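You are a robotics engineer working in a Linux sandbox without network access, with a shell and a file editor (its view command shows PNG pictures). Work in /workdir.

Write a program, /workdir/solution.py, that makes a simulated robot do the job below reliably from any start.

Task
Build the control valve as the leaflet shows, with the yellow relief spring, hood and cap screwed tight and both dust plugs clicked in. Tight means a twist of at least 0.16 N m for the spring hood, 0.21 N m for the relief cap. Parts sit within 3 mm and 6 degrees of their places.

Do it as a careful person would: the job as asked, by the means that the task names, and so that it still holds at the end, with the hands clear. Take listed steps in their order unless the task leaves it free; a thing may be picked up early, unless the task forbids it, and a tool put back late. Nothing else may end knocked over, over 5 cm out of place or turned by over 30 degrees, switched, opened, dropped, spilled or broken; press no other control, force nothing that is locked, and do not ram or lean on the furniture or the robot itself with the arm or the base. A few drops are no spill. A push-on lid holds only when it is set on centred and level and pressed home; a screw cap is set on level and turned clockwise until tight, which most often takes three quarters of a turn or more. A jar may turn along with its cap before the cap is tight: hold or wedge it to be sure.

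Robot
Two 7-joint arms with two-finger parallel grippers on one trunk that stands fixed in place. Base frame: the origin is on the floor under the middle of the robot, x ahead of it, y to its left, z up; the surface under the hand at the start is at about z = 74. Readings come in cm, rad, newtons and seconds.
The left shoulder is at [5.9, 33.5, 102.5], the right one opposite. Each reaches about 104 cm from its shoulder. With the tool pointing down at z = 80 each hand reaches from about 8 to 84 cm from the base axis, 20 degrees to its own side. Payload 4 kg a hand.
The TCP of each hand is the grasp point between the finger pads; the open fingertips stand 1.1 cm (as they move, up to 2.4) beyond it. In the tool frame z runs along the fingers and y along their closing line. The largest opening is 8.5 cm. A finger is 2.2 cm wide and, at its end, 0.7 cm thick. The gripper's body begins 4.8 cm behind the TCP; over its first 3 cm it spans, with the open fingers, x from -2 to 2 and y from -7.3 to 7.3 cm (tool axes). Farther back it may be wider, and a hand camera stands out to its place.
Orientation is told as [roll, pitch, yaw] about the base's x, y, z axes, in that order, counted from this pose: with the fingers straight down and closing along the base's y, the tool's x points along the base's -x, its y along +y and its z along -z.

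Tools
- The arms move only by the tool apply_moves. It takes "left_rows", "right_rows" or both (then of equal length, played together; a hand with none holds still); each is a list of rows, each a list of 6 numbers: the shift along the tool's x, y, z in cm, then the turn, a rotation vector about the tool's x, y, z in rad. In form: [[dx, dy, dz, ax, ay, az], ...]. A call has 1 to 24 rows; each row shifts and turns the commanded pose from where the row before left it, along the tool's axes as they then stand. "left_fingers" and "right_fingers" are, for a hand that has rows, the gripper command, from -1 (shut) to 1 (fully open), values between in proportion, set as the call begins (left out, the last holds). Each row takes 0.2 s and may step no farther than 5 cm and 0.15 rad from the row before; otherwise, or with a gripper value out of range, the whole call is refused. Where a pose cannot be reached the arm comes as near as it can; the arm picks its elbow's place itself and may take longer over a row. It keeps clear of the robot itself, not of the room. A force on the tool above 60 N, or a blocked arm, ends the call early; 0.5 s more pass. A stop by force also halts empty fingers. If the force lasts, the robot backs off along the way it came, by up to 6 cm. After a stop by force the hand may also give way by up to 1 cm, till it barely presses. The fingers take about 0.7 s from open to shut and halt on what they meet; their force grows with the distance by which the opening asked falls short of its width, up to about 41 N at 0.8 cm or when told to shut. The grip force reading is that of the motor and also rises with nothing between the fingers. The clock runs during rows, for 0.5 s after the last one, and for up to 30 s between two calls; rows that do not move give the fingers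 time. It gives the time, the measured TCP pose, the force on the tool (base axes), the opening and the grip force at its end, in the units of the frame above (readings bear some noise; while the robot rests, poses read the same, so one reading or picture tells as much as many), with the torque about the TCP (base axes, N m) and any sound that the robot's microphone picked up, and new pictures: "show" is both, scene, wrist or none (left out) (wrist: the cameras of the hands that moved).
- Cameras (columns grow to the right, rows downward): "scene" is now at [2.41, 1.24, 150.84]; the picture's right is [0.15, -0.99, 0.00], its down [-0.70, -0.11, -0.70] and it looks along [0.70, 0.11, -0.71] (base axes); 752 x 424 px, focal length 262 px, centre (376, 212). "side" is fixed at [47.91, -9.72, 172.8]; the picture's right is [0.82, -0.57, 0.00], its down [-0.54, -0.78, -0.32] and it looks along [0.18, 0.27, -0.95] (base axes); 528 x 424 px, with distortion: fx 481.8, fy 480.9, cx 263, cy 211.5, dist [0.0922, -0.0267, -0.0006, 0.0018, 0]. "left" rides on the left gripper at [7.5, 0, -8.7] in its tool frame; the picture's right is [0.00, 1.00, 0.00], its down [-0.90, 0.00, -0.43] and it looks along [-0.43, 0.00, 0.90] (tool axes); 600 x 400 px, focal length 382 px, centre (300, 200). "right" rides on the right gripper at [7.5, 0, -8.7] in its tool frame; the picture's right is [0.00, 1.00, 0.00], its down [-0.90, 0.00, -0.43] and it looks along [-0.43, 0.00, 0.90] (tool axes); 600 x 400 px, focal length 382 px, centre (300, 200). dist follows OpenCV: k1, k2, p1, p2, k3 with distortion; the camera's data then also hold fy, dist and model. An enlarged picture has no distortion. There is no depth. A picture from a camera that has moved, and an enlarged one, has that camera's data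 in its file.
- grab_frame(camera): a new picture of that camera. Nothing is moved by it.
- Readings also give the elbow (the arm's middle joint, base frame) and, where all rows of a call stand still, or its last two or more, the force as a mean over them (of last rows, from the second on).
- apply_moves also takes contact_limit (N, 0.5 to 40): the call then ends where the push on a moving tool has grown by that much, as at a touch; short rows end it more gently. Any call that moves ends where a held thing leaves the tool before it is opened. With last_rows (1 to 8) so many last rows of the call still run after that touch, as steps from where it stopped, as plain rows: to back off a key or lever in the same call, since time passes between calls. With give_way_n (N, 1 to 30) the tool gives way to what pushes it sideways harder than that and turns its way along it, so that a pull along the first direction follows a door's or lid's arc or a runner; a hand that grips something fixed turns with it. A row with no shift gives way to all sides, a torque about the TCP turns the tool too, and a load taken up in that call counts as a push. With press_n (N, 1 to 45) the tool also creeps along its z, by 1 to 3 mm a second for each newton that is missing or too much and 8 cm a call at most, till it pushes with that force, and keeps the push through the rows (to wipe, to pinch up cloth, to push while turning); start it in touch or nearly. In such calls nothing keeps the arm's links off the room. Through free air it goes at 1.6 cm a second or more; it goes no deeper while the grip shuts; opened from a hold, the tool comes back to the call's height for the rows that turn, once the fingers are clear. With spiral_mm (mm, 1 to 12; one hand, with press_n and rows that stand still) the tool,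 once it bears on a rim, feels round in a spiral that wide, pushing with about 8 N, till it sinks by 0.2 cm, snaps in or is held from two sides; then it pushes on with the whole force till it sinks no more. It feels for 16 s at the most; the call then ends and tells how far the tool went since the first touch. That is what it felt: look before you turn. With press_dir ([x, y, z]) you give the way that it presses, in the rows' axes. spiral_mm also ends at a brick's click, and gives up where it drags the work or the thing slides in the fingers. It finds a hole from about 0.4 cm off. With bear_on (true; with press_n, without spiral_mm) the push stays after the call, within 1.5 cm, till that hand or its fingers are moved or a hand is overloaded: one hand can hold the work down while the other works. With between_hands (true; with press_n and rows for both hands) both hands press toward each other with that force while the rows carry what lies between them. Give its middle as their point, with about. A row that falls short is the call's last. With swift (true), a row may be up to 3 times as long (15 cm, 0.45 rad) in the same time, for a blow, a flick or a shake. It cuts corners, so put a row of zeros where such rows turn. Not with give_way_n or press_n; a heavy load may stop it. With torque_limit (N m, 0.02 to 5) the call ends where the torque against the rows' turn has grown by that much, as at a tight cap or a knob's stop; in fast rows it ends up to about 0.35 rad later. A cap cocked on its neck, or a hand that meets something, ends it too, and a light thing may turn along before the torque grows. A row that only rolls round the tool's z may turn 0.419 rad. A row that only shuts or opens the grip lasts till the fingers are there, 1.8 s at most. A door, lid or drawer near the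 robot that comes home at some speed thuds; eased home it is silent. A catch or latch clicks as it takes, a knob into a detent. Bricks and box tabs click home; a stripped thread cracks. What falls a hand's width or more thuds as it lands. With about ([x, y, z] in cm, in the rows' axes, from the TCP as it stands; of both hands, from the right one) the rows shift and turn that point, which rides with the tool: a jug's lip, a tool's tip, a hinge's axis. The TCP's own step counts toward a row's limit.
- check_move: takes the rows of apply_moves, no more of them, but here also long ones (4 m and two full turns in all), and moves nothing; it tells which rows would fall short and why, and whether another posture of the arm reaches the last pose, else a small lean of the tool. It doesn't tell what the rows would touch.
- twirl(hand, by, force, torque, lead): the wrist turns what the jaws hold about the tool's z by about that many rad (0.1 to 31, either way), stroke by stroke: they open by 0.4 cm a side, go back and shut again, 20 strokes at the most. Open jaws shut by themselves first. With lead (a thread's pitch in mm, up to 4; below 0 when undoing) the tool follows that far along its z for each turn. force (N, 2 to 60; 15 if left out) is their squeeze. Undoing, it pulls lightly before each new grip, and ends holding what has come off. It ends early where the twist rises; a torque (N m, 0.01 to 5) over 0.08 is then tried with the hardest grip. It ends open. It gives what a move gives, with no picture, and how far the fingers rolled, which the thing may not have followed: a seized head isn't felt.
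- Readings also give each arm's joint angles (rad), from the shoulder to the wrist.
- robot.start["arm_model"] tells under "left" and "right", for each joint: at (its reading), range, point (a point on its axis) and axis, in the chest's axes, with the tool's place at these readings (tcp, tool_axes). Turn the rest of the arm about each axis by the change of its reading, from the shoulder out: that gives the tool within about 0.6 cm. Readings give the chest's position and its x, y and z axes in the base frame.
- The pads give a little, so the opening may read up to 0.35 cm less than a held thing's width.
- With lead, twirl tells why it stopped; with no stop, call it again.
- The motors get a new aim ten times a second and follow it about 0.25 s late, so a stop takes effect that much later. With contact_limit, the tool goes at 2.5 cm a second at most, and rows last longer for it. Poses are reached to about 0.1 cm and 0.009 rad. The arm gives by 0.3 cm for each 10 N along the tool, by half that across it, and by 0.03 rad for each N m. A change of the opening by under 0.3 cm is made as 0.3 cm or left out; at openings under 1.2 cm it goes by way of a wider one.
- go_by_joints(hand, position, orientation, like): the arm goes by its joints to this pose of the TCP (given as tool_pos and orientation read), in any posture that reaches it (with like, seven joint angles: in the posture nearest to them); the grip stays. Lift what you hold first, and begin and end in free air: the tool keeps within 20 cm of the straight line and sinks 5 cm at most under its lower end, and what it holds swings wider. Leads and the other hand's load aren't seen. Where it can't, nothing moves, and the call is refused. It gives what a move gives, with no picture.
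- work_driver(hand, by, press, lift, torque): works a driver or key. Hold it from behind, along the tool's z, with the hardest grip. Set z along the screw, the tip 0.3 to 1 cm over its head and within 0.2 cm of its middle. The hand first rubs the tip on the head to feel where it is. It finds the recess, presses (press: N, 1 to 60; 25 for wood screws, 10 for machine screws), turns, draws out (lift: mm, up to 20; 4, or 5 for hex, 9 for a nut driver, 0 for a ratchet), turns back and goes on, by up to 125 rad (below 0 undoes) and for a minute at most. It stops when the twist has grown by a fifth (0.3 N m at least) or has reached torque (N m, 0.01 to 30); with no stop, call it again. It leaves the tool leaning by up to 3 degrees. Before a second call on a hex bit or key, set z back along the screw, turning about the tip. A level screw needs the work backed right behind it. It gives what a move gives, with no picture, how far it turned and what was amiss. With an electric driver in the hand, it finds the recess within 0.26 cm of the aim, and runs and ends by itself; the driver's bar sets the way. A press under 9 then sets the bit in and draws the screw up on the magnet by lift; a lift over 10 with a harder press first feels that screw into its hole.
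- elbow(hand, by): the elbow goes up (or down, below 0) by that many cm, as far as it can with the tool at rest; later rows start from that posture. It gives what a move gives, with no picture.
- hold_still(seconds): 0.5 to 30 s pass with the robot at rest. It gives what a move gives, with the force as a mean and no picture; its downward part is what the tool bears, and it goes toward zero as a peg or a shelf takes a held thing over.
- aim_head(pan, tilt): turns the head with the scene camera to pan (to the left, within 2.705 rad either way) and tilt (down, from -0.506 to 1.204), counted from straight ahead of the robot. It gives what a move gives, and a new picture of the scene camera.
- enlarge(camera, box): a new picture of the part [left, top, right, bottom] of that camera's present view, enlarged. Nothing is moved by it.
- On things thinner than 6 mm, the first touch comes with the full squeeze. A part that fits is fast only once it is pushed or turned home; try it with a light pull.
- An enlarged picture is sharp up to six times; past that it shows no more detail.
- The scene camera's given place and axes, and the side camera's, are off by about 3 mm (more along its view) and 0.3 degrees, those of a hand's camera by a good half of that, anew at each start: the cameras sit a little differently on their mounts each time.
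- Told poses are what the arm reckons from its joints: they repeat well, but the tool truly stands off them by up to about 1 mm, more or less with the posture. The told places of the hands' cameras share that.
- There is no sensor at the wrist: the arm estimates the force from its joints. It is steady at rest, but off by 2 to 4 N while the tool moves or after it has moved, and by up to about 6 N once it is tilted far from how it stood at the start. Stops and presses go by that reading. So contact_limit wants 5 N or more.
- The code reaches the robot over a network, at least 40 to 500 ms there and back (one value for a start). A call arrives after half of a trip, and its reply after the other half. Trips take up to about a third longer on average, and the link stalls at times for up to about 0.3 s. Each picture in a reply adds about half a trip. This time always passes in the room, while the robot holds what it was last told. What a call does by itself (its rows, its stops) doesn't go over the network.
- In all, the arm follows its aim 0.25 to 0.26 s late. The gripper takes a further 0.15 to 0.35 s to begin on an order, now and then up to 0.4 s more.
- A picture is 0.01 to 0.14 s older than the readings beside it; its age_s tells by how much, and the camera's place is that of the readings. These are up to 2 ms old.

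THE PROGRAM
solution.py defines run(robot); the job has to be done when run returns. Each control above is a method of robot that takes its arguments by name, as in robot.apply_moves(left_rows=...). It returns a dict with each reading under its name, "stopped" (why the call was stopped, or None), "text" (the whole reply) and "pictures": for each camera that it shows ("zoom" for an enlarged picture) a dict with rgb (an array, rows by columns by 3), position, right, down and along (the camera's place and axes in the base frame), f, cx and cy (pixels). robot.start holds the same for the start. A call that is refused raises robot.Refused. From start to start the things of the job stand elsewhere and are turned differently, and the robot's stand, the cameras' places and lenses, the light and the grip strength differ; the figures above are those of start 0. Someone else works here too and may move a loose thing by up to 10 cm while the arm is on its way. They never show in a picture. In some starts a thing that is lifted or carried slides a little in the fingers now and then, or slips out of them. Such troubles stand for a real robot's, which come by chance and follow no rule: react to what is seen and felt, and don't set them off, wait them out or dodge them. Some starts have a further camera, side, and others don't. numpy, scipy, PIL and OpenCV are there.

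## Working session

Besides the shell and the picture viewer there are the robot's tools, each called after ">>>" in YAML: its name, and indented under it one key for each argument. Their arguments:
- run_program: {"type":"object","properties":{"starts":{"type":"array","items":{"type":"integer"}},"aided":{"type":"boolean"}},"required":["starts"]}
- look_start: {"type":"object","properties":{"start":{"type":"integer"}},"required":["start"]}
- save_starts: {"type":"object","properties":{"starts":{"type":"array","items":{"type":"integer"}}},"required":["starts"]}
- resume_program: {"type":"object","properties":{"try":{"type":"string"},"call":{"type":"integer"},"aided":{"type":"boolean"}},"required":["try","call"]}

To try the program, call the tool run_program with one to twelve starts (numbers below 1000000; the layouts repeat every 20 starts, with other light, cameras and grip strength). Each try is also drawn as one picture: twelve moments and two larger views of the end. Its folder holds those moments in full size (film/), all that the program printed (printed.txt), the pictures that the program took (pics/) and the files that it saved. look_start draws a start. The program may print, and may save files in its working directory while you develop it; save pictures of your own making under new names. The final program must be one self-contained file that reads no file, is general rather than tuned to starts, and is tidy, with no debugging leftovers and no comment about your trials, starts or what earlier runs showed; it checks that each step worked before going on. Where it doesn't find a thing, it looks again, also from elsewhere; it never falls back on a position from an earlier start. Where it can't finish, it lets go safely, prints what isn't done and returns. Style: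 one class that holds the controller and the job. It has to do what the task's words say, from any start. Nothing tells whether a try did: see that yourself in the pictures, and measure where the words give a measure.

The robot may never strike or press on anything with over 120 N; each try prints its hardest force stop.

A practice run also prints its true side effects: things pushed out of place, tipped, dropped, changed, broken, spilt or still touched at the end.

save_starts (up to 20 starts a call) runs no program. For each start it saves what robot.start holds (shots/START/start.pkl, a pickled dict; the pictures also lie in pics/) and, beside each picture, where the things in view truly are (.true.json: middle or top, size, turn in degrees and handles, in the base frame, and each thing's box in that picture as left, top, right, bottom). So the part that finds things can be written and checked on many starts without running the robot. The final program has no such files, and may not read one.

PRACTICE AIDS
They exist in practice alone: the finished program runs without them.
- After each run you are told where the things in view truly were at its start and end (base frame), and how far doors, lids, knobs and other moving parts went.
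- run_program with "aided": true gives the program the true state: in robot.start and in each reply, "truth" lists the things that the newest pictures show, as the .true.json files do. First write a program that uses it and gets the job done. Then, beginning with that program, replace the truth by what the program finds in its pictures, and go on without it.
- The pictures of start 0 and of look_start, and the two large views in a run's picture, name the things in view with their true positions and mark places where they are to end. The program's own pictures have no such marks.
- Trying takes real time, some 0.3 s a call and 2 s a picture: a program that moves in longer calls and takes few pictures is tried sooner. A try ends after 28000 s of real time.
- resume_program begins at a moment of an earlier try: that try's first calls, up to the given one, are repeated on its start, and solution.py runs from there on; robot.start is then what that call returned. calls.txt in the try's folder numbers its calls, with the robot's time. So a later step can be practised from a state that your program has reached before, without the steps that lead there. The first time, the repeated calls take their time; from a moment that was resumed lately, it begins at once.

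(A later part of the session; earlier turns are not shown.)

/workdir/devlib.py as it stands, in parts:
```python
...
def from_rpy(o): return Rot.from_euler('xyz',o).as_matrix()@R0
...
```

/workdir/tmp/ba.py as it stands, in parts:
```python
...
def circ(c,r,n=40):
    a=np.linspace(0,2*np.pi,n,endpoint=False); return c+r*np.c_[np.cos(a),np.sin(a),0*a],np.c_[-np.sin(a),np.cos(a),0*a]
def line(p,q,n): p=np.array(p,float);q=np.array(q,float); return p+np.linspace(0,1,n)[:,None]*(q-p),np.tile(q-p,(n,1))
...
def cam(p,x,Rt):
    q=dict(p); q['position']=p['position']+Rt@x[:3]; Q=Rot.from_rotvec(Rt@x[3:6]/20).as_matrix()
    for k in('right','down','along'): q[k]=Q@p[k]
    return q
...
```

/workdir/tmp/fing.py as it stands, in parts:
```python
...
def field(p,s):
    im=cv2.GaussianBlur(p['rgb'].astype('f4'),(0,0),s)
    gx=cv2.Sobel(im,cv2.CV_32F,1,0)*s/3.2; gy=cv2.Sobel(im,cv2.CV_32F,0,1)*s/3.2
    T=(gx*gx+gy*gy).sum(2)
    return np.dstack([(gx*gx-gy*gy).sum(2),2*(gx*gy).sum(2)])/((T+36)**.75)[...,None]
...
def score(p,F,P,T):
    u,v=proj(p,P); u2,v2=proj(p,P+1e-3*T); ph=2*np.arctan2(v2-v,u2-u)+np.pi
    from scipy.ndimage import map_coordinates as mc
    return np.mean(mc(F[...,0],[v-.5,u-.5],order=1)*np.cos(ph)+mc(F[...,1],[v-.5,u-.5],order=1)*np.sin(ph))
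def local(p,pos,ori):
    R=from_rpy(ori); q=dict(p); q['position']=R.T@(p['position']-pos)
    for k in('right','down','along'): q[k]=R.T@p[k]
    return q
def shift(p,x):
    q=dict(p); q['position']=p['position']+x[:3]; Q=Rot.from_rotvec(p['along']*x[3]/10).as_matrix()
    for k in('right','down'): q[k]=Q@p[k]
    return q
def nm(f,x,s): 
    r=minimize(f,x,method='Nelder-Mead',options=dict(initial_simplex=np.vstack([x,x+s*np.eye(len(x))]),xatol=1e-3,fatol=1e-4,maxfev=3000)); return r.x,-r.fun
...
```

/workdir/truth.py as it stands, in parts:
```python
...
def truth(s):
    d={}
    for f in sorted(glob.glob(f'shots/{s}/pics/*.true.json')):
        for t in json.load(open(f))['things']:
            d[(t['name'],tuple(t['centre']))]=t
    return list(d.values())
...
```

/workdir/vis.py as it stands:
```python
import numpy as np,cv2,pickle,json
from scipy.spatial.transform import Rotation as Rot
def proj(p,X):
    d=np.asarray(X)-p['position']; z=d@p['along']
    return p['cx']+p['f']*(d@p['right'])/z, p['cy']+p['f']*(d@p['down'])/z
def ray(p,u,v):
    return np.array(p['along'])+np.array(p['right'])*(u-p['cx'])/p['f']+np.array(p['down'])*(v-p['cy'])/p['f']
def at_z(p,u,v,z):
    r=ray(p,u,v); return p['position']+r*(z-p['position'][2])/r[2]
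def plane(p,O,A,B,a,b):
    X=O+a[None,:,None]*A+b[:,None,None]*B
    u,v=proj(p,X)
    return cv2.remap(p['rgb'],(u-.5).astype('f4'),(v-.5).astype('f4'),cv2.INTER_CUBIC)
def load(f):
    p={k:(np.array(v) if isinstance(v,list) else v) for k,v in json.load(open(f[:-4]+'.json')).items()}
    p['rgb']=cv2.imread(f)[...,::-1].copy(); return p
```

```bash
cd /workdir && cat > tmp/ba2.py <<'EOF'
np_=__import__('numpy'); np_.set_printoptions(suppress=True,linewidth=160)
src=open('tmp/ba.py').read()
exec(src.split("G0=dict")[0])
exec("def cam"+src.split("def cam")[1].split("g=np.array")[0])
def model(w,g):
    a,b,zr,xt,zt,c,y0=g
    dz=np.sqrt(5.71**2-(w/2-y0)**2)-5.71
    P=[];T=[]
    def L(p,q,n):
        p=np.array(p);q=np.array(q); P.append(p+np.linspace(0,1,n)[:,None]*(q-p)); T.append(np.tile(q-p,(n,1)))
    for s in(1,-1):
        h=w/2
        L([1.1,s*(h+a),zr+.2+dz],[1.1,s*(h+a),zr+3.1+dz],20)
        L([1.1,s*(h+b),zr+.2+dz],[1.1,s*(h+b),zr+3.1+dz],20)
        L([1.1,s*(h+a+.1),zr+dz],[1.1,s*(h+b-.1),zr+dz],20)
        L([xt,s*(h+.1),zt+dz],[xt,s*(h+b-.1),zt+dz],20)
        L([-1.1,s*(h+c),zr+1.5+dz],[-1.1,s*(h+c),zr+3.1+dz],20)
    return np.vstack(P),np.vstack(T)
G0=dict(ys=3.2,yr=-3.2,yP=7.76,yT=-7.76,hs=1.1,hr=1.3,rs=.9,rr=.7,rp=.89,xb=2.79,ye=9.76,ros=1.4,ror=1.0,c1=.09,c2=.1)
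def body(g):
    it=[]
    for y,h,ri,ro in((g['ys'],g['hs'],g['rs'],g['ros']),(g['yr'],g['hr'],g['rr'],g['ror'])):
        it+=[circ([0,y,h],ri),circ([0,y,h],ro),circ([0,y,h-g['c1']],ri-g['c1']),circ([0,y,h-g['c2']],ro+g['c2'])]
    it+=[circ([0,g['yP'],0],g['rp']),circ([0,g['yT'],0],g['rp']),
        line([g['xb'],-9,0],[g['xb'],9,0],40),line([-g['xb'],-9,0],[-g['xb'],9,0],40),line([-2.5,g['ye'],0],[2.5,g['ye'],0],15),line([-2.5,-g['ye'],0],[2.5,-g['ye'],0],15)]
    return np.vstack([i[0] for i in it]),np.vstack([i[1] for i in it])
g=np.array([.17,.68,-1.38,.81,2.35,.04,.49])
out=[]
def bf(f,x,n=30): return minimize(f,x,method='BFGS',options=dict(eps=3e-3,maxiter=n)).x
def ftot(Q,x,g): return np.mean([score(shift(q,x),F,*model(w,g)) for q,F,w in Q])
def tot2(o,x,P,T):
    Q=Rot.from_rotvec([0,0,x[9]/10]).as_matrix()
    return np.mean([score(cam(v,x,R),F,P@Q.T+x[6:9],T@Q.T) for v,R,F in zip(*o[:3])])
for s in(1,5,7,9):
    L=pickle.load(open(f'runs/006_start{s}/log.pkl','rb'))
    for h in('left','right'):
        fp=[p for p in L if p['cam']==h and p['tag']=='f']; x=np.zeros(4)
        for sg in(5,2.5,1.2):
            Q=[(local(p,p['state'][h+'_tool_pos'],p['state'][h+'_orientation']),field(p,sg),p['state'][h+'_width']) for p in fp]
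            x,_=nm(lambda x:-ftot(Q,x,g),x,.03*sg)
        V=[p for p in L if p['cam']==h and p['tag']=='b']; Rt=[from_rpy(p['state'][h+'_orientation']) for p in V]
        P,T=body(G0); y=np.r_[x[:3],0,0,0,71,5,81.35,0]
        for sg in(2.5,1.1):
            Fs=[field(v,sg) for v in V]; y=bf(lambda y:-tot2((V,Rt,Fs),y,P,T)+.5*np.sum(y[3:6]**2),y)
        out.append([V,Rt,Fs,y,Q,x])
for it in range(6):
    g=bf(lambda g:-np.mean([ftot(o[4],o[5],g) for o in out]),g)
    for o in out: o[5]=nm(lambda x:-ftot(o[4],x,g),o[5],.02)[0]
print(g.round(3))
K=list(G0); gv=np.array([G0[k] for k in K])
for it in range(3):
    gv=bf(lambda gv:-np.mean([tot2(o,o[3],*body(dict(zip(K,gv)))) for o in out]),gv,15)
    P,T=body(dict(zip(K,gv)))
    for o in out: o[3]=bf(lambda y:-tot2(o,y,P,T)+.5*np.sum(y[3:6]**2),o[3])
print(dict(zip(K,gv.round(3).tolist())))
for o in out:
    print(o[3].round(2),round(tot2(o,o[3],P,T),2),'fing-BA',(o[5][:3]-o[3][:3]).round(2),o[5][3].round(2))
    print('      per opening',*[(nm(lambda x:-ftot([q],x,g),o[5],.02)[0]-o[5])[:3].round(2) for q in o[4]])
    r=[]
    for v,R,F in zip(*o[:3]):
        y=np.r_[o[5][:3],0,0,0,o[3][6:]]; r.append(nm(lambda b:-tot2(([v],[R],[F]),np.r_[y[:6],b],P,T),y[6:],.08)[0][:3].round(2))
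    print('      per view',*r)
EOF
time python3 tmp/ba2.py
```

```text
[ 0.167  0.676 -1.423  0.799  2.482  0.015  0.573]
{'ys': 3.164, 'yr': -3.186, 'yP': 7.766, 'yT': -7.775, 'hs': 0.965, 'hr': 1.147, 'rs': 0.782, 'rr': 0.578, 'rp': 0.894, 'xb': 2.788, 'ye': 9.762, 'ros': 1.507, 'ror': 1.058, 'c1': -0.008, 'c2': 0.004}
[ 0.02  0.01  0.1  -0.09 -0.06  0.2  71.02  4.89 81.37 -0.09] 7.49 fing-BA [ 0.02 -0.05 -0.31] 0.01
      per opening [-0.01 -0.    0.02] [-0.01 -0.01  0.02] [0.   0.01 0.  ] [ 0.01 -0.   -0.01]
      per view [71.    4.92 81.68] [70.97  4.99 81.62] [71.02  5.01 81.7 ] [70.91  4.91 81.64] [70.86  4.94 81.68]
[ 0.05  0.01  0.53 -0.02 -0.02 -0.01 71.11  5.01 81.36  0.01] 7.41 fing-BA [-0.02  0.06 -0.28] -0.03
      per opening [ 0.03 -0.   -0.04] [ 0.05  0.01 -0.06] [-0.02  0.01  0.04] [-0.02  0.    0.02]
      per view [71.01  4.91 81.61] [71.    4.98 81.61] [71.07  4.85 81.57] [70.94  5.03 81.6 ] [70.93  4.91 81.61]
[-0.22 -0.21  0.11 -0.09  0.   -0.07 70.99  5.   81.23  0.04] 7.46 fing-BA [ 0.14  0.07 -0.28] 0.04
      per opening [ 0.    0.   -0.02] [ 0.03 -0.   -0.04] [-0.    0.    0.01] [-0.    0.    0.01]
      per view [71.01  5.06 81.54] [71.    5.04 81.54] [71.01  5.04 81.53] [70.94  5.01 81.55] [70.92  5.12 81.55]
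[ 0.11  0.18  0.11  0.01 -0.08 -0.09 71.02  5.06 81.32  0.06] 7.97 fing-BA [ 0.04  0.03 -0.33] 0.01
      per opening [-0.01 -0.    0.03] [ 0.02  0.01 -0.01] [-0.  0. -0.] [ 0.01  0.   -0.01]
      per view [71.03  5.03 81.69] [70.99  5.05 81.64] [70.99  5.02 81.6 ] [70.94  5.12 81.66] [70.89  5.01 81.67]
[-0.3   0.03  0.28  0.11  0.06 -0.16 70.94  5.02 81.31  0.14] 7.02 fing-BA [ 0.12 -0.04 -0.2 ] 0.04
      per opening [ 0.01 -0.   -0.02] [-0.    0.    0.01] [-0.01  0.    0.02] [-0.01  0.    0.01]
      per view [70.85  4.99 81.5 ] [70.88  5.03 81.49] [70.95  5.06 81.57] [70.9   5.01 81.52] [70.84  5.12 81.55]
[-0.11  0.03 -0.04  0.02 -0.07 -0.16 71.02  5.01 81.35  0.11] 7.32 fing-BA [-0.01  0.07 -0.33] 0.03
      per opening [ 0.   -0.01  0.01] [-0.01 -0.    0.  ] [ 0.01 -0.01 -0.02] [ 0.  0. -0.]
      per view [70.98  4.95 81.64] [70.94  4.98 81.64] [71.    4.89 81.64] [70.91  5.05 81.61] [70.84  4.97 81.63]
[-0.06 -0.2  -0.14 -0.06  0.05 -0.14 70.94  5.03 81.37  0.09] 8.31 fing-BA [ 0.06  0.1  -0.13] 0.03
      per opening [-0. -0.  0.] [ 0.04 -0.   -0.04] [-0.01 -0.    0.01] [-0.01  0.    0.01]
      per view [70.88  5.09 81.49] [70.89  5.04 81.5 ] [70.95  5.11 81.53] [70.88  5.04 81.53] [70.86  5.12 81.53]
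[ 0.01 -0.22 -0.22 -0.11 -0.02 -0.14 70.97  5.01 81.37  0.05] 7.81 fing-BA [ 0.08  0.21 -0.25] 0.02
      per opening [ 0.01 -0.   -0.02] [-0.01 -0.    0.  ] [-0. -0.  0.] [-0.01 -0.    0.01]
      per view [70.95  5.   81.65] [70.96  4.97 81.61] [71.01  4.95 81.63] [70.9   4.99 81.66] [70.86  4.96 81.67]
real	0m46.146s
user	0m46.125s
sys	0m0.184s
```

```bash
cd /workdir
cat > core.py <<'EOF'
"""Builds the control valve as the leaflet shows.

All lengths are in cm, angles in rad.  The hands grasp with a lean, camera on the far side, so that they
reach far enough and look down on the work.  Things are measured by laying their outlines over the edges
in the hand cameras' pictures.
"""
from types import SimpleNamespace as Record

import cv2
import numpy as np
from scipy.spatial.transform import Rotation

UP = np.array([0.0, 0.0, 1.0])
HANDS = ("left", "right")
SIDE = {"left": 1, "right": -1}
READING_ZERO = np.diag([-1.0, 1.0, -1.0])
STILL = [0.0] * 6

# The robot.
WRIST_BEHIND_TCP = 31.0
EASY_REACH, FULL_REACH = 69.5, 72.0
PAD_HALF_WIDTH = 1.1
FULL_OPENING = 8.5

# The valve body: heights over the table, places along its length.
BODY_TOP, PLATE_TOP, BOARD_TOP = 7.4, 1.0, 2.4
BODY_HALF = (2.79, 9.76)
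SEATS = {"P": 7.77, "spool": 3.18, "relief": -3.18, "T": -7.77}
PORT_RADIUS = 0.89
NECKS = {
    "spool": Record(profile=[(1.5, 0), (1.5, 0.9), (1.4, 1.0)], bore=[(0.9, 1.0), (0.81, 0.91)]),
    "relief": Record(profile=[(1.1, 0), (1.1, 1.1), (1.0, 1.2)], bore=[(0.7, 1.2), (0.61, 1.11)]),
}

# The parts: outer profile (radius, height), bore, and the height at which the fingertips take them.
PLUG = [(0.85, 0), (0.85, 0.9), (1.2, 0.9), (1.2, 1.82), (1.12, 1.9)]
PARTS = {
    "spool": Record(profile=[(0.7, 0), (0.8, 0.1), (0.8, 3.0), (0.6, 3.05), (0.6, 3.7), (0.8, 3.75), (0.8, 4.8),
                             (0.6, 4.85), (0.6, 5.55), (0.8, 5.6), (0.8, 6.7), (0.7, 6.8), (0.5, 6.8), (0.5, 10.9),
                             (0.4, 11.0)], bore=[], take=8.8, width=1.0),
    "collar": Record(profile=[(1.15, 0), (1.15, 0.8)], bore=[(0.54, 0.8), (0.54, 0)], take=0.42, width=2.3),
    "centring spring": Record(profile=[(0.82, 0), (0.82, 2.3)], bore=[(0.56, 2.3), (0.56, 0)], take=0.8, width=1.65),
    "hood": Record(profile=[(1.85, 0), (1.85, 5.68), (1.73, 5.8)], bore=[], take=3.3, width=3.7),
    "poppet": Record(profile=[(0.25, 0), (0.6, 0.45), (0.6, 1.4), (0.5, 1.5), (0.3, 1.5), (0.3, 4.1), (0.2, 4.2)],
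                     bore=[], take=3.0, width=0.6),
    "relief spring": Record(profile=[(0.55, 0), (0.55, 2.92)], bore=[(0.34, 2.92), (0.34, 0)], take=1.5, width=1.1),
    "washer": Record(profile=[(1.53, 0), (1.53, 0.3)], bore=[(1.18, 0.3), (1.18, 0)], take=-0.1, width=3.06),
    "cap": Record(profile=[(1.4, 3.2), (1.4, 3.4), (1.1, 3.7)], bore=[], take=1.4, width=2.9),
    "red plug": Record(profile=PLUG, bore=[], take=1.1, width=2.4),
    "blue plug": Record(profile=PLUG, bore=[], take=1.1, width=2.4),
}


def turn(vector):
    return Rotation.from_rotvec(vector).as_matrix()


def turn_between(start, end):
    """The rotation vector, in base axes, that takes one set of axes to another."""
    return Rotation.from_matrix(end @ start.T).as_rotvec()


def unit(vectors):
    return vectors / np.linalg.norm(vectors, axis=-1, keepdims=True)


def heading(azimuth):
    return np.array([np.cos(azimuth), np.sin(azimuth), 0.0])


def leaning(azimuth, lean):
    """Tool axes with the fingers leaning toward an azimuth and the camera on that side."""
    return turn(azimuth * UP) @ turn([0, -lean, 0]) @ np.diag([1.0, -1.0, -1.0])


def fingertip(opening):
    """How far the fingertips stand beyond the TCP; the fingers swing on links."""
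    return 2.41 + np.sqrt(5.71 ** 2 - (opening / 2 - 0.57) ** 2) - 5.71


def hand_boxes(opening):
    """The hand as boxes (low corner, high corner) in tool axes; the fingers come first."""
    y, tip = opening / 2, fingertip(opening)
    finger = [(1.1, y, y + 0.7, tip - 3.8, tip), (0.75, y + 0.7, y + 1.3, tip - 3.9, tip - 0.6),
              (1.95, y + 0.1, y + 1.7, tip - 5.6, tip - 3.8), (1.35, y + 1.7, y + 3.4, tip - 5.7, tip - 4.1),
              (1.95, max(y - 0.3, 0), min(y + 4.3, 7.3), tip - 7.4, tip - 5.6)]
    boxes = [((-x, min(s * a, s * b), c), (x, max(s * a, s * b), d)) for x, a, b, c, d in finger for s in (1, -1)]
    span = min(6.2 + 0.4 * y, 7.3)
    boxes += [((-2, -span, -9), (2, span, -4.8)), ((-5.2, -1.9, -13), (-3, 1.9, -8.5)),
              ((-3.8, -3.8, -14), (3.8, 3.8, -9.3)), ((6.2, -2, -11.8), (9.7, 2, -7.9)),
              ((-4.7, -4.7, -31), (7.5, 4.7, -14))]
    return np.array(boxes)


def ring(centre, radius, axes=np.eye(3), count=40):
    """Points and tangents of a circle about the third of the axes."""
    angle = np.linspace(0, 2 * np.pi, count, endpoint=False)
    cos, sin = np.cos(angle)[:, None], np.sin(angle)[:, None]
    return centre + radius * (cos * axes[:, 0] + sin * axes[:, 1]), cos * axes[:, 1] - sin * axes[:, 0]


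def line(start, end, count):
    """Points and tangents of a straight edge."""
    start, end = np.asarray(start, float), np.asarray(end, float)
    share = (np.arange(count)[:, None] + 0.5) / count
    return start + share * (end - start), np.tile(unit(end - start), (count, 1))


def joined(edges):
    return np.vstack([edge[0] for edge in edges]), np.vstack([edge[1] for edge in edges])


def axes_about(axis):
    across = unit(np.cross(axis, [1.0, 0.0, 0.0] if abs(axis[0]) < 0.9 else [0.0, 1.0, 0.0]))
    return np.column_stack([np.cross(across, axis), across, axis])


def outline(shape, foot, axis, eye):
    """The edges of a turned part that an eye sees: its rims and its two flanks."""
    axes = axes_about(axis)
    edges = [ring(foot + z * axis, r, axes) for r, z in shape.profile + shape.bore]
    seen = axes.T @ (eye - foot)
    off_axis = np.hypot(*seen[:2])
    for (r0, z0), (r1, z1) in zip(shape.profile, shape.profile[1:]):
        if r0 == r1 and z1 - z0 > 0.5 and off_axis > 1.2 * r0:
            count = int(np.clip(20 * (z1 - z0) * off_axis / np.linalg.norm(seen) / np.sqrt(r0), 2, 24))
            for sign in (1, -1):
                out = r0 * axes @ heading(np.arctan2(seen[1], seen[0]) + sign * np.arccos(r0 / off_axis))
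                edges.append(line(foot + out + z0 * axis, foot + out + z1 * axis, count))
    points, tangents = joined(edges)
    clear = ~behind_part(points, eye, shape, foot, axis)
    return points[clear], tangents[clear]


def behind_part(points, eye, shape, foot, axis):
    """Which of the points a turned part hides from an eye."""
    way = points[:, None] + unit(eye - points)[:, None] * np.geomspace(0.05, 12, 48)[:, None] - foot
    z = way @ axis
    r = np.linalg.norm(way - z[..., None] * axis, axis=-1)
    radii, heights = np.transpose(shape.profile)
    outer = np.interp(z, heights + 1e-6 * np.arange(len(heights)), radii)
    inner = shape.bore[-1][0] if shape.bore else -1
    return ((z > heights[0] + 0.01) & (z < heights[-1] - 0.01) & (r < outer - 0.015) & (r > inner + 0.015)).any(axis=1)


def project(view, points):
    local = (points - view.eye) @ view.axes
    return view.centre + view.f * local[..., :2] / local[..., 2:]


def sample(image, pixels):
    flat = pixels.reshape(-1, pixels.shape[-2], 2).astype(np.float32)
    values = cv2.remap(image, flat, None, cv2.INTER_LINEAR, borderValue=0)
    return values.reshape(pixels.shape[:-1] + image.shape[2:])


class ValveBuilder:
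    def __init__(self, robot):
        self.robot = robot
        self.readings = dict(robot.start)
        self.aim, self.lens, self.shoulder = {}, {}, {}
        for hand in HANDS:
            place, axes = self.pose(hand)
            self.aim[hand] = place, axes
            self.shoulder[hand] = np.add(robot.start["chest position"], robot.start["arm_model"][hand]["point"][1])
            picture = robot.start["pictures"][hand]
            told = np.column_stack([picture[key] for key in ("right", "down", "along")])
            self.lens[hand] = Record(place=axes.T @ (picture["position"] - place),
                                     axes=Rotation.from_matrix(axes.T @ told).as_matrix(),
                                     f=picture["f"], size=np.array(picture["rgb"].shape[1::-1]),
                                     shift=np.zeros(3), roll=0.0)
        self.body = None
        self.table = None

    # ------------------------------------------------------------------ moving

    def call(self, control, **arguments):
        reply = getattr(self.robot, control)(**arguments)
        self.readings.update(reply)
        return reply

    def pose(self, hand):
        axes = Rotation.from_euler("xyz", self.readings[hand + "_orientation"]).as_matrix() @ READING_ZERO
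        return np.array(self.readings[hand + "_tool_pos"]), axes

    def opening(self, hand):
        return self.readings[hand + "_width"]

    def force(self, hand):
        return np.array(self.readings[hand + "_wrist_force"])

    def follow(self, hand, poses, step=3.0, swing=0.1, rest=0, **options):
        """Goes through poses in straight lines.  Returns False if the arm was stopped on the way."""
        place, axes = self.aim[hand]
        rows = []
        for next_place, next_axes in poses:
            shift, spin = next_place - place, axes.T @ turn_between(axes, next_axes)
            count = int(max(1, np.ceil(np.linalg.norm(shift) / step), np.ceil(np.linalg.norm(spin) / swing)))
            rows += [np.r_[(axes @ turn(spin * i / count)).T @ shift / count, spin / count].tolist()
                     for i in range(count)]
            place, axes = next_place, next_axes
        rows += [STILL] * rest
        for batch in np.array_split(rows, -(-len(rows) // 24)):
            if self.call("apply_moves", **{hand + "_rows": batch.tolist()}, **options)["stopped"]:
                self.aim[hand] = self.pose(hand)
                return False
        if "press_n" in options:
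            self.aim[hand] = self.pose(hand)
        elif rest:
            real_place, real_axes = self.pose(hand)
            self.aim[hand] = (place + real_place) / 2, turn(turn_between(axes, real_axes) / 2) @ axes
        else:
            self.aim[hand] = place, axes
        return True

    def shift(self, hand, by, **options):
        place, axes = self.aim[hand]
        return self.follow(hand, [(place + by, axes)], **options)

    def settle(self, hand, place, axes, tolerance=0.05):
        """Comes down to a pose, and does so anew from just above until it is met closely."""
        for _ in range(4):
            self.follow(hand, [(place + 0.4 * UP, axes), (place, axes)], step=1.5, rest=2)
            if np.linalg.norm((self.pose(hand)[0] - place)[:2]) < tolerance:
                break

    def fingers(self, hand, opening):
        command = float(np.clip(2 * opening / FULL_OPENING - 1, -1, 1))
        self.call("apply_moves", **{hand + "_rows": [STILL], hand + "_fingers": command})

    def home(self, hand):
        return np.array([46.0, 34.0 * SIDE[hand], 102.0]), leaning(0, 0.44)

    def take_posture(self, hand):
        """Brings an arm, elbow up and camera outward, to its place beside the work."""
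        place, axes = self.home(hand)
        angles = Rotation.from_matrix(axes @ READING_ZERO).as_euler("xyz")
        self.call("go_by_joints", hand=hand, position=place.tolist(), orientation=angles.tolist(),
                  like=[0.0, 0.1, 0.0, 2.0, 0.0, 0.6, 0.0])
        self.aim[hand] = self.pose(hand)

    def stretch(self, hand, place, axes):
        """The distance from shoulder to wrist at a pose."""
        return np.linalg.norm(place - WRIST_BEHIND_TCP * axes[:, 2] - self.shoulder[hand])

    # ------------------------------------------------------------------ seeing

    def look(self, hand, at=None, margin=0.5):
        """A picture of a hand's camera; with points to look at, enlarged as far as it holds them all."""
        lens = self.lens[hand]
        zoom = 1
        if at is not None:
            place, axes = self.pose(hand)
            plain = Record(eye=place + axes @ (lens.place + lens.shift), axes=axes @ lens.axes,
                           f=lens.f, centre=lens.size / 2)
            pixels = project(plain, at)
            border = margin * lens.f / np.linalg.norm(at - plain.eye, axis=1).min()
            zoom = min(3, *(lens.size / (np.ptp(pixels, axis=0) + 2 * border)))
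        if zoom > 1.1:
            half = lens.size / zoom / 2
            middle = np.clip((pixels.min(axis=0) + pixels.max(axis=0)) / 2, half, lens.size - half)
            reply = self.robot.enlarge(camera=hand, box=np.r_[middle - half, middle + half].round().tolist())
        else:
            reply = self.robot.grab_frame(camera=hand)
        return self.view(hand, next(iter(reply["pictures"].values())))

    def view(self, hand, picture):
        lens = self.lens[hand]
        told = np.column_stack([picture[key] for key in ("right", "down", "along")])
        tool_axes = told @ lens.axes.T
        image = picture["rgb"].astype(np.float32)
        soft = cv2.GaussianBlur(image, (0, 0), 1.0)
        dx, dy = (cv2.Sobel(soft, cv2.CV_32F, *order) / 3.2 for order in ((1, 0), (0, 1)))
        energy = (dx * dx + dy * dy).sum(axis=2)
        grain = max(4 * np.median(energy), 16)
        direction = np.dstack([(dx * dx - dy * dy).sum(axis=2), 2 * (dx * dy).sum(axis=2)])
        return Record(hand=hand, image=image, soft=soft, f=picture["f"],
                      centre=np.array([picture["cx"], picture["cy"]]) - 0.5,
                      eye=picture["position"] + tool_axes @ lens.shift, axes=told @ turn(lens.roll * UP),
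                      tool=picture["position"] - tool_axes @ lens.place, tool_axes=tool_axes,
                      opening=self.opening(hand),
                      edges=direction / (energy + grain)[..., None] ** 0.7 / 4,
                      sure=direction / (energy + grain)[..., None])

    @staticmethod
    def visible(view, points, slack=0.0):
        """Which of the points lie in the picture and not behind the fingers."""
        pixels = project(view, points)
        inside = ((pixels > 2) & (pixels < np.array(view.image.shape[1::-1]) - 3)).all(axis=1)
        start = (points - view.tool) @ view.tool_axes
        way = (view.eye - view.tool) @ view.tool_axes - start
        boxes = hand_boxes(view.opening)[:11] + np.array([[-slack], [slack]])
        cuts = (boxes[:, :, None] - start) / (way + 1e-9)
        enter, leave = cuts.min(axis=1).max(axis=2), cuts.max(axis=1).min(axis=2)
        return inside & ~((enter < leave) & (leave > 0) & (enter < 1)).any(axis=0)

    @staticmethod
    def crossings(view, points, tangents):
        """Where edge points lie in a picture, their normals there, and these at twice their angle."""
        pixels = project(view, points)
        normals = unit(project(view, points + 1e-3 * tangents) - pixels)[:, ::-1] * [1, -1]
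        return pixels, normals, np.column_stack([normals[:, 0] ** 2 - normals[:, 1] ** 2, 2 * normals.prod(axis=1)])

    def fit(self, view, edges, motions, reach, pull=0.0):
        """Finds how far along each motion (a shift of each point per unit) the edges match the picture best.

        The search is a swarm of guesses that narrows as the picture sharpens; pull favours small motions.
        """
        points, tangents = edges
        pixels, normals, doubled = self.crossings(view, points, tangents)
        reach = np.asarray(reach, float)
        flow = np.stack([(project(view, points + 1e-3 * motion) - pixels) * 1e3 * far
                         for motion, far in zip(motions, reach)])
        across = (flow * normals).sum(axis=2)
        spreads, ways = np.linalg.eigh(across @ across.T / len(points))
        spreads = np.sqrt(np.maximum(spreads, 1e-9))
        blur = 1.0
        while np.prod(np.maximum(2 * spreads / blur, 1)) > 1500:
            blur *= 1.3
        random = np.random.default_rng(0)
        guesses = np.vstack([np.zeros(len(reach)), random.uniform(-1, 1, (3000, len(reach)))])
        while True:
            field = cv2.GaussianBlur(view.edges, (0, 0), blur) if blur > 0.6 else view.edges
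            moved = pixels + np.tensordot(guesses, flow, 1)
            scores = (sample(field, moved) * doubled).sum(axis=2).mean(axis=1)
            scores -= pull * scores.max() * (guesses ** 2).sum(axis=1)
            best = guesses[np.argsort(-scores)[:60 if blur > 1 else 8]]
            if blur < 0.1:
                return best[0] * reach
            scatter = random.normal(size=(600, len(reach))) * np.minimum(blur / spreads, 0.4) @ ways.T
            guesses = np.vstack([best, np.clip(best[np.arange(600) % len(best)] + scatter, -1, 1)])
            blur *= 0.6

    def support(self, view, edges):
        """The share of the edge points that lie on an edge of the picture that runs the same way."""
        if len(edges[0]) < 12:
            return 0.0
        pixels, normals, doubled = self.crossings(view, *edges)
        near = pixels + np.array([-1.0, 0.0, 1.0])[:, None, None] * normals
        return float(((sample(view.sure, near) * doubled).sum(axis=2).max(axis=0) > 0.6).mean())

    def seen_outline(self, view, shape, foot, axis):
        points, tangents = outline(shape, foot, axis, view.eye)
        clear = self.visible(view, points)
        return points[clear], tangents[clear]

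    def calibrate(self, hand):
        """Finds how the camera sits on its mount, from where it shows the fingers."""
        lens = self.lens[hand]
        self.fingers(hand, 5.0)
        view = self.look(hand)
        y, tip = view.opening / 2, fingertip(view.opening)
        marks = [((1.05, 0.167, -3.4), (1.05, 0.167, -0.5)), ((1.05, 0.676, -3.4), (1.05, 0.676, -0.5)),
                 ((1.05, 0.27, -3.613), (1.05, 0.58, -3.613)), ((0.75, 0.1, 0.292), (0.75, 0.58, 0.292)),
                 ((-1.15, 0.015, -2.1), (-1.15, 0.015, -0.5))]
        points, tangents = joined([line(*((np.array(mark) + [0, y, tip]) * [1, side, 1]), 20)
                                   for mark in marks for side in (1, -1)])
        points, tangents = view.tool + points @ view.tool_axes.T, tangents @ view.tool_axes.T
        motions = [*-view.tool_axes.T, np.cross(points - view.eye, view.axes[:, 2])]
        found = self.fit(view, (points, tangents), motions, [0.6, 0.6, 0.8, 0.012], pull=0.02)
        points = points + sum(amount * motion for amount, motion in zip(found, motions))
        if self.support(view, (points, tangents)) < 0.6:
            return False
        lens.shift, lens.roll = lens.shift + found[:3], lens.roll + found[3]
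        return True

    # ------------------------------------------------------------------ the valve body

    def seat(self, name):
        """The point where a bore's axis meets the top of the body."""
        return self.body.centre + SEATS[name] * self.body.axes[:, 1]

    def body_outline(self, view, covers=()):
        """The edges of the body's top that a view shows; covers are the (shape, foot, axis) of parts in the way."""
        centre, axes = self.body.centre, self.body.axes
        corners = [centre + axes @ [x * BODY_HALF[0], y * BODY_HALF[1], 0]
                   for x, y in ((1, 1), (1, -1), (-1, -1), (-1, 1))]
        edges = [line(corners[i - 1], corners[i], 40 if i % 2 else 16) for i in range(4)]
        edges += [ring(self.seat(port), PORT_RADIUS) for port in "PT"]
        edges += [outline(neck, self.seat(name), UP, view.eye) for name, neck in NECKS.items()]
        points, tangents = joined(edges)
        clear = self.visible(view, points, 0.1)
        for shape, foot, axis in covers:
            clear &= ~behind_part(points, view.eye, shape, foot, axis)
        return points[clear], tangents[clear]

    def fit_body(self, view, reach, rise=0.0, swing=0.0, covers=()):
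        """Moves the body's model onto a picture; rise and swing free its height and its turn."""
        edges = self.body_outline(view, covers)
        motions = [*np.eye(3), np.cross(UP, edges[0] - self.body.centre)]
        found = self.fit(view, edges, motions, [reach, reach, rise, swing])
        self.body = Record(centre=self.body.centre + found[:3], axes=turn(found[3] * UP) @ self.body.axes)
        return self.support(view, self.body_outline(view, covers))

    # ------------------------------------------------------------------ grasping

    @staticmethod
    def nominal_hold(name, lean):
        """A part's foot and axis in tool axes when it is grasped upright with a lean."""
        part = PARTS[name]
        axis = np.array([np.sin(lean), 0.0, -np.cos(lean)])
        overlap = part.profile[-1][1] - part.take
        across = -min(0.25 + 0.3 * overlap * np.tan(lean), 0.6)
        return Record(foot=np.array([across, 0.0, fingertip(part.width)]) - part.take * axis, axis=axis)

    @staticmethod
    def carrying(hold, foot, azimuth):
        """The tool's pose that has a held part upright with its foot at a point."""
        axes = leaning(azimuth, np.arctan2(hold.axis[0], -hold.axis[2]))
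        return foot - axes @ hold.foot, axes

    def fit_standing(self, view, name, foot, reach):
        """Where an upright part stands, near a guess, and how well the picture bears that out."""
        for far in (reach, 0.15):
            edges = self.seen_outline(view, PARTS[name], foot, UP)
            if len(edges[0]) < 12:
                return foot, 0.0
            foot = foot + np.r_[self.fit(view, edges, np.eye(3)[:2], [far, far]), 0]
        return foot, self.support(view, self.seen_outline(view, PARTS[name], foot, UP))

    def fit_held(self, view, name, hold, reach=1.0):
        """How a part sits in the fingers, near a guess, and how well the picture bears that out."""
        part, tool, axes = PARTS[name], view.tool, view.tool_axes
        foot, axis = tool + axes @ hold.foot, axes @ hold.axis
        for share in (reach, 0.3):
            edges = self.seen_outline(view, part, foot, axis)
            if len(edges[0]) < 12:
                return hold, 0.0
            pivot = foot + (part.take + part.profile[-1][1]) / 2 * axis
            motions = [*axes.T, np.cross(axes[:, 1], edges[0] - pivot)]
            found = self.fit(view, edges, motions, share * np.array([0.6, 0.1, 0.6, 0.15]), pull=0.1)
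            swing = turn(found[3] * axes[:, 1])
            foot, axis = pivot + swing @ (foot - pivot) + axes @ found[:3], swing @ axis
        return (Record(foot=axes.T @ (foot - tool), axis=axes.T @ axis),
                self.support(view, self.seen_outline(view, part, foot, axis)))

    def extent(self, name, foot, axis=UP):
        """Points that frame a part."""
        radius = max(r for r, _ in PARTS[name].profile)
        return np.vstack([ring(foot + z * axis, radius, axes_about(axis), 8)[0]
                          for z in (0, PARTS[name].profile[-1][1])])
EOF
cat > dev.py <<'EOF'

import pickle
TRUE={'spool':'valve spool','collar':'spring collar','centring spring':'centring spring','hood':'spring hood','poppet':'relief poppet','relief spring':'yellow relief spring','washer':'copper washer','cap':'relief cap','red plug':'red dust plug','blue plug':'blue dust plug'}
class Dev(ValveBuilder):
    def __init__(s,robot):
        s.n=0; s.truth={}; s.views=[]; super().__init__(robot); s.take(robot.start)
        s.logf=open('log.txt','w')
    def say(s,*a):
        s.logf.write(' '.join(str(np.round(x,2).tolist()) if isinstance(x,(np.ndarray,float)) else str(x) for x in (f"[{s.readings['t']}]",)+a)+'\n'); s.logf.flush()
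    def take(s,r):
        T=r.get('truth') or []
        if isinstance(T,dict): T=T.get('things',[])
        for n in set(t['name'] for t in T): s.truth[n]=[t for t in T if t['name']==n]
    def tr(s,name): return [(t['centre'],t['tilt'],t['foot_top_z'],t['yaw']) for t in s.truth.get(TRUE.get(name,name),[])]
    def call(s,c,**k):
        r=super().call(c,**k)
        extra=[l for l in r['text'].split('\n') if not l.startswith(('t:','left_','right_','chest','head','left joints','right joints','stopped'))]
        if r['stopped'] or extra: s.say('   !',c,(r['stopped'] or '')[:150],extra)
        return r
    def look(s,hand,*a,**k):
        real=s.robot
        class P:
            def grab_frame(_,**k): r=real.grab_frame(**k); s.take(r); return r
            def enlarge(_,**k): r=real.enlarge(**k); s.take(r); return r
        s.robot=P()
        try: v=super().look(hand,*a,**k)
        finally: s.robot=real
        s.n+=1; v.n=s.n; v.marks=[]; return v
    def support(s,view,edges):
        q=super().support(view,edges)
        if hasattr(view,'marks') and len(edges[0]):
            view.marks.append((project(view,edges[0]),q))
            im=np.ascontiguousarray(view.image.astype('u1')[...,::-1])
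            for k,(px,qq) in enumerate(view.marks[-4:]):
                for u,v in px: cv2.circle(im,(int(round(u)),int(round(v))),0,[(0,255,0),(255,0,255),(0,255,255),(255,255,0)][k%4],-1)
                cv2.putText(im,f'{qq:.2f}',(5+50*k,395),0,.5,(0,255,0),1)
            cv2.imwrite(f'v{view.n:03d}.png',im)
        return q
EOF
cat > mk2.sh <<'EOF'
#!/bin/bash
cat /workdir/core.py /workdir/dev.py $1 > /workdir/solution.py
EOF
chmod +x mk2.sh
cat > exp/e5.py <<'EOF'
def run(robot):
    s=Dev(robot)
    for h in HANDS: s.take_posture(h)
    for h in HANDS: s.say('calib',s.calibrate(h),s.lens[h].shift,s.lens[h].roll*10)
    BODY={0:(70.9,9.9)}.get(START,(71,5))
    s.body=Record(centre=np.r_[BODY,81.4],axes=np.eye(3))
    s.follow('left',[(np.array([BODY[0]-3,BODY[1],92.]),leaning(0,.44))],rest=2)
    v=s.look('left'); s.say('body',s.fit_body(v,1.,.6,.05),s.fit_body(v,.1,.2,.01),s.body.centre,s.body.axes[0])
    s.fingers('left',0)
    for name,off in(('spool',[0,3.15*-1,0]),('spool',[0,1.15,0]),('relief',[0,.85,0])):
        p=s.seat(name)+off+[0,0,2.41+2]
        s.follow('left',[(p+2*UP-[0,0,0],leaning(-.0,.2)),(p,leaning(0,.2))],rest=1)
        s.shift('left',-2.4*UP,step=.1,contact_limit=5); s.say('touch',name,s.pose('left')[0][2]-2.41*np.cos(.2)-1.1*np.sin(.2),s.force('left')); s.shift('left',3*UP)
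    lean=.4
    def radial(h,p): d=p-s.shoulder[h]; return np.arctan2(d[1],d[0])
    def do(h,name,seat,entry,final,k=0,azp=None,azt=None):
        part=PARTS[name]; t=s.truth[TRUE[name]]; t=[a for a in t if a['foot_top_z'][0]<78][0]
        foot=np.r_[t['centre'][:2],t['foot_top_z'][0]]; az=radial(h,foot) if azp is None else azp
        hold=s.nominal_hold(name,lean); s.fingers(h,part.width+1.2)
        p,R=s.carrying(hold,foot,az); top=part.profile[-1][1]
        pre=p+(top-part.take+1.5)*UP-2.0*heading(az)
        cur=s.aim[h]; s.follow(h,[(np.r_[cur[0][:2],max(cur[0][2],92)],cur[1]),(np.r_[pre[:2],92],R),(pre,R)],rest=2)
        v=s.look(h,s.extent(name,foot),1.0); f,q=s.fit_standing(v,name,foot,.8)
        s.say('==',name,'found',f,'true',s.tr(name),q)
        p,R=s.carrying(hold,f,az); s.follow(h,[(np.r_[p[:2],pre[2]],R)]); s.settle(h,p,R)
        s.fingers(h,0); s.say('grip',s.opening(h),s.readings[h+'_gripper_force'],s.force(h),s.pose(h)[0]-p)
        s.shift(h,2.5*UP,step=.7)
        tz=s.seat(seat); azt=radial(h,tz) if azt is None else azt
        high=84 if name=='spool' else 89
        pv,Rv=s.carrying(hold,tz+(entry+1.)*UP-3.5*heading(azt),azt); zt=max(pv[2],p[2]+high-f[2])
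        s.follow(h,[(np.r_[p[:2],zt],R),(np.r_[pv[:2],zt],Rv),(pv,Rv)],rest=2)
        v=s.look(h,np.vstack([s.extent(name,pv+Rv@hold.foot),ring(tz+UP,1.6)[0]]),.8)
        h2,q=s.fit_held(v,name,hold); cov=[(part,v.tool+v.tool_axes@h2.foot,v.tool_axes@h2.axis)]
        old=s.body.centre; qb=s.fit_body(v,.3,covers=cov)
        s.say('held',h2.foot-hold.foot,'pitch',np.degrees(np.arctan2(h2.axis[0],-h2.axis[2])-lean),q,'body',s.body.centre-old,qb,'est foot',cov[0][1],s.tr(name))
        if abs(np.arctan2(h2.axis[0],-h2.axis[2])-lean)>.02: s.say('   using nominal pitch'); mid=(part.take+top)/2; h2=Record(foot=h2.foot+mid*h2.axis-mid*hold.axis,axis=hold.axis)
        tz=s.seat(seat); p,R=s.carrying(h2,tz+(entry+.25)*UP,azt)
        s.follow(h,[(np.r_[p[:2],pv[2]],R)]); s.settle(h,p,R); s.say('above',s.pose(h)[0]-p,s.force(h))
        pf,_=s.carrying(h2,tz+final*UP,azt)
        ok=s.follow(h,[(pf,R)],step=.15,contact_limit=7,rest=1); s.say('insert',ok,'foot',(s.pose(h)[0]+R@h2.foot-tz),s.force(h))
        return h2,azt
    def release(h,name):
        s.fingers(h,PARTS[name].width+1.); s.shift(h,(PARTS[name].profile[-1][1]-PARTS[name].take+2)*UP-0*UP,step=1.5); s.shift(h,-2*heading(radial(h,s.aim[h][0]))+UP,rest=1)
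        v=s.look(h); s.say('after',s.tr(name))
    s.follow('left',[(np.array([64,32,100.]),leaning(0,.44))],rest=1); s.look('left')
    s.follow('right',[(np.array([64,-20,100.]),leaning(0,.44))],rest=1); s.look('right'); s.follow('right',[s.home('right')])
    for name,entry,final in(('spool',1.0,-6.2),('collar',5.2,.9),('centring spring',5.2,1.7),('collar',5.2,4.1)):
        do('left',name,'spool',entry,final); release('left',name)
        s.follow('left',[(np.array([64,32,100.]),leaning(0,.44))],rest=1); s.look('left')
    do('left','hood','spool',5.3,-.2)
    print(open('log.txt').read()[-1800:])
START=0
EOF
./mk2.sh exp/e5.py; python3 -c "import solution"
```

```text
(no output)
```

>>> run_program:
  starts: [0]
  aided: true

```text
start 0: the program ran to its end; ended at 214 s after 123 calls; force stops 0; side effects: cv hood is still touched; picture: runs/007_start0/film.png
truly, at the start (base frame, cm): valve spool middle [74.4, 31.1, 80.0], turned -66.0 degrees; spring collar middle [68.0, 28.3, 76.8], turned -66.0 degrees; centring spring middle [72.2, 36.2, 77.6], turned -66.0 degrees; spring collar middle [65.8, 33.4, 76.8], turned -66.0 degrees; relief poppet middle [84.9, 16.8, 76.1], turned -176.0 degrees; yellow relief spring middle [73.6, -23.6, 77.9], turned -112.0 degrees; copper washer middle [71.1, -10.8, 77.3], turned -112.0 degrees; spring hood middle [69.2, 41.0, 79.3], turned -66.0 degrees; relief cap middle [69.1, -15.9, 78.2], turned -112.0 degrees; red dust plug middle [63.6, 38.5, 77.3], turned -66.0 degrees; blue dust plug middle [67.1, -21.0, 77.3], turned -112.0 degrees; relief parts board middle [72.1, -17.1, 75.9], turned -112.0 degrees; green relief spring middle [75.6, -18.5, 77.9], turned -112.0 degrees
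truly, at the end (base frame, cm): valve spool middle [71.0, 13.2, 81.1], turned -81.0 degrees; spring collar middle [71.0, 13.2, 82.8], turned -77.0 degrees; centring spring middle [48.4, 2.4, 74.8], turned -55.0 degrees; spring collar middle [71.0, 13.2, 83.6], turned -91.0 degrees; relief poppet middle [84.9, 16.8, 76.1], turned -176.0 degrees; yellow relief spring middle [73.6, -23.6, 77.9], turned -112.0 degrees; copper washer middle [71.1, -10.8, 77.3], turned -112.0 degrees; spring hood middle [71.0, 13.2, 84.9], turned -90.0 degrees; relief cap middle [69.1, -15.9, 78.2], turned -112.0 degrees; red dust plug middle [62.5, 38.7, 77.3], turned -67.0 degrees; blue dust plug middle [67.1, -21.0, 77.3], turned -112.0 degrees; spool parts board middle [67.6, 34.8, 75.8], turned -67.0 degrees; leaflet middle [101.1, 13.1, 87.3], turned -98.0 degrees; relief parts board middle [72.1, -17.1, 75.9], turned -112.0 degrees; green relief spring middle [75.6, -18.5, 77.9], turned -112.0 degrees
.05, 0.38] pitch 3.35 0.84 body [0.02, 0.03, 0.0] 0.83 est foot [66.69, 14.76, 85.43] [([66.6, 14.8, 86.0], 4, [84.7, 87.3], -89.0)]
[142.5]    using nominal pitch
[149.9] above [0.09, -0.05, 0.14] [-6.8, 2.8, 5.5]
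[152.7]    ! apply_moves stopped in row 10 (left hand): the force on the tool changed by as much as was asked; the commanded pose now lies on the row's line, as far along as t []
[152.7] insert False foot [0.14, -0.15, 4.85] [-2.4, -0.3, 0.4]
[154.0]    ! apply_moves  ['heard: thud']
[156.3] after [([48.4, 2.4, 74.8], 90, [73.7, 76.0], -55.0)]
[164.6] == collar found [64.74, 33.52, 76.4] true [([71.0, 13.2, 82.8], 0, [82.4, 83.2], -76.0), ([64.8, 33.5, 76.8], 0, [76.4, 77.2], -67.0)] 0.93
[168.6] grip 2.29 40.8 [-0.3, 0.8, 2.1] [0.03, -0.02, 0.03]
[173.5] held [-0.1, -0.0, 0.17] pitch 1.07 0.93 body [-0.01, -0.04, 0.0] 0.8 est foot [67.48, 14.22, 87.5] [([71.0, 13.2, 82.8], 0, [82.4, 83.2], -76.0), ([67.5, 14.2, 88.0], 0, [87.6, 88.5], -85.0)]
[176.5] above [0.01, 0.02, 0.01] [-1.0, 0.0, 1.4]
[179.3] insert True foot [-0.04, 0.06, 4.14] [-0.3, -0.1, -0.4]
[182.8] after [([71.0, 13.2, 82.8], 0, [82.4, 83.2], -77.0), ([71.0, 13.2, 83.6], 0, [83.2, 84.0], -91.0)]
[189.7] == hood found [67.74, 41.33, 76.4] true [([67.7, 41.3, 79.3], 0, [76.4, 82.2], -65.0)] 0.56
[194.8] grip 3.65 40.9 [-0.5, -2.3, 2.7] [0.02, -0.01, 0.0]
[200.1] held [-0.13, -0.0, 0.16] pitch -0.28 0.87 body [-0.0, 0.01, 0.0] 0.83 est foot [67.44, 14.21, 87.55] [([67.5, 14.2, 90.6], 0, [87.7, 93.5], -90.0)]
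[204.7] above [0.03, -0.01, -0.04] [-0.8, -1.0, 0.7]
[213.7]    ! apply_moves stopped in row 18 (left hand): the force on the tool changed by as much as was asked; the commanded pose now lies on the row's line, as far along as t []
[213.7] insert False foot [0.0, 0.05, 0.44] [-0.4, -1.8, 2.9]
```

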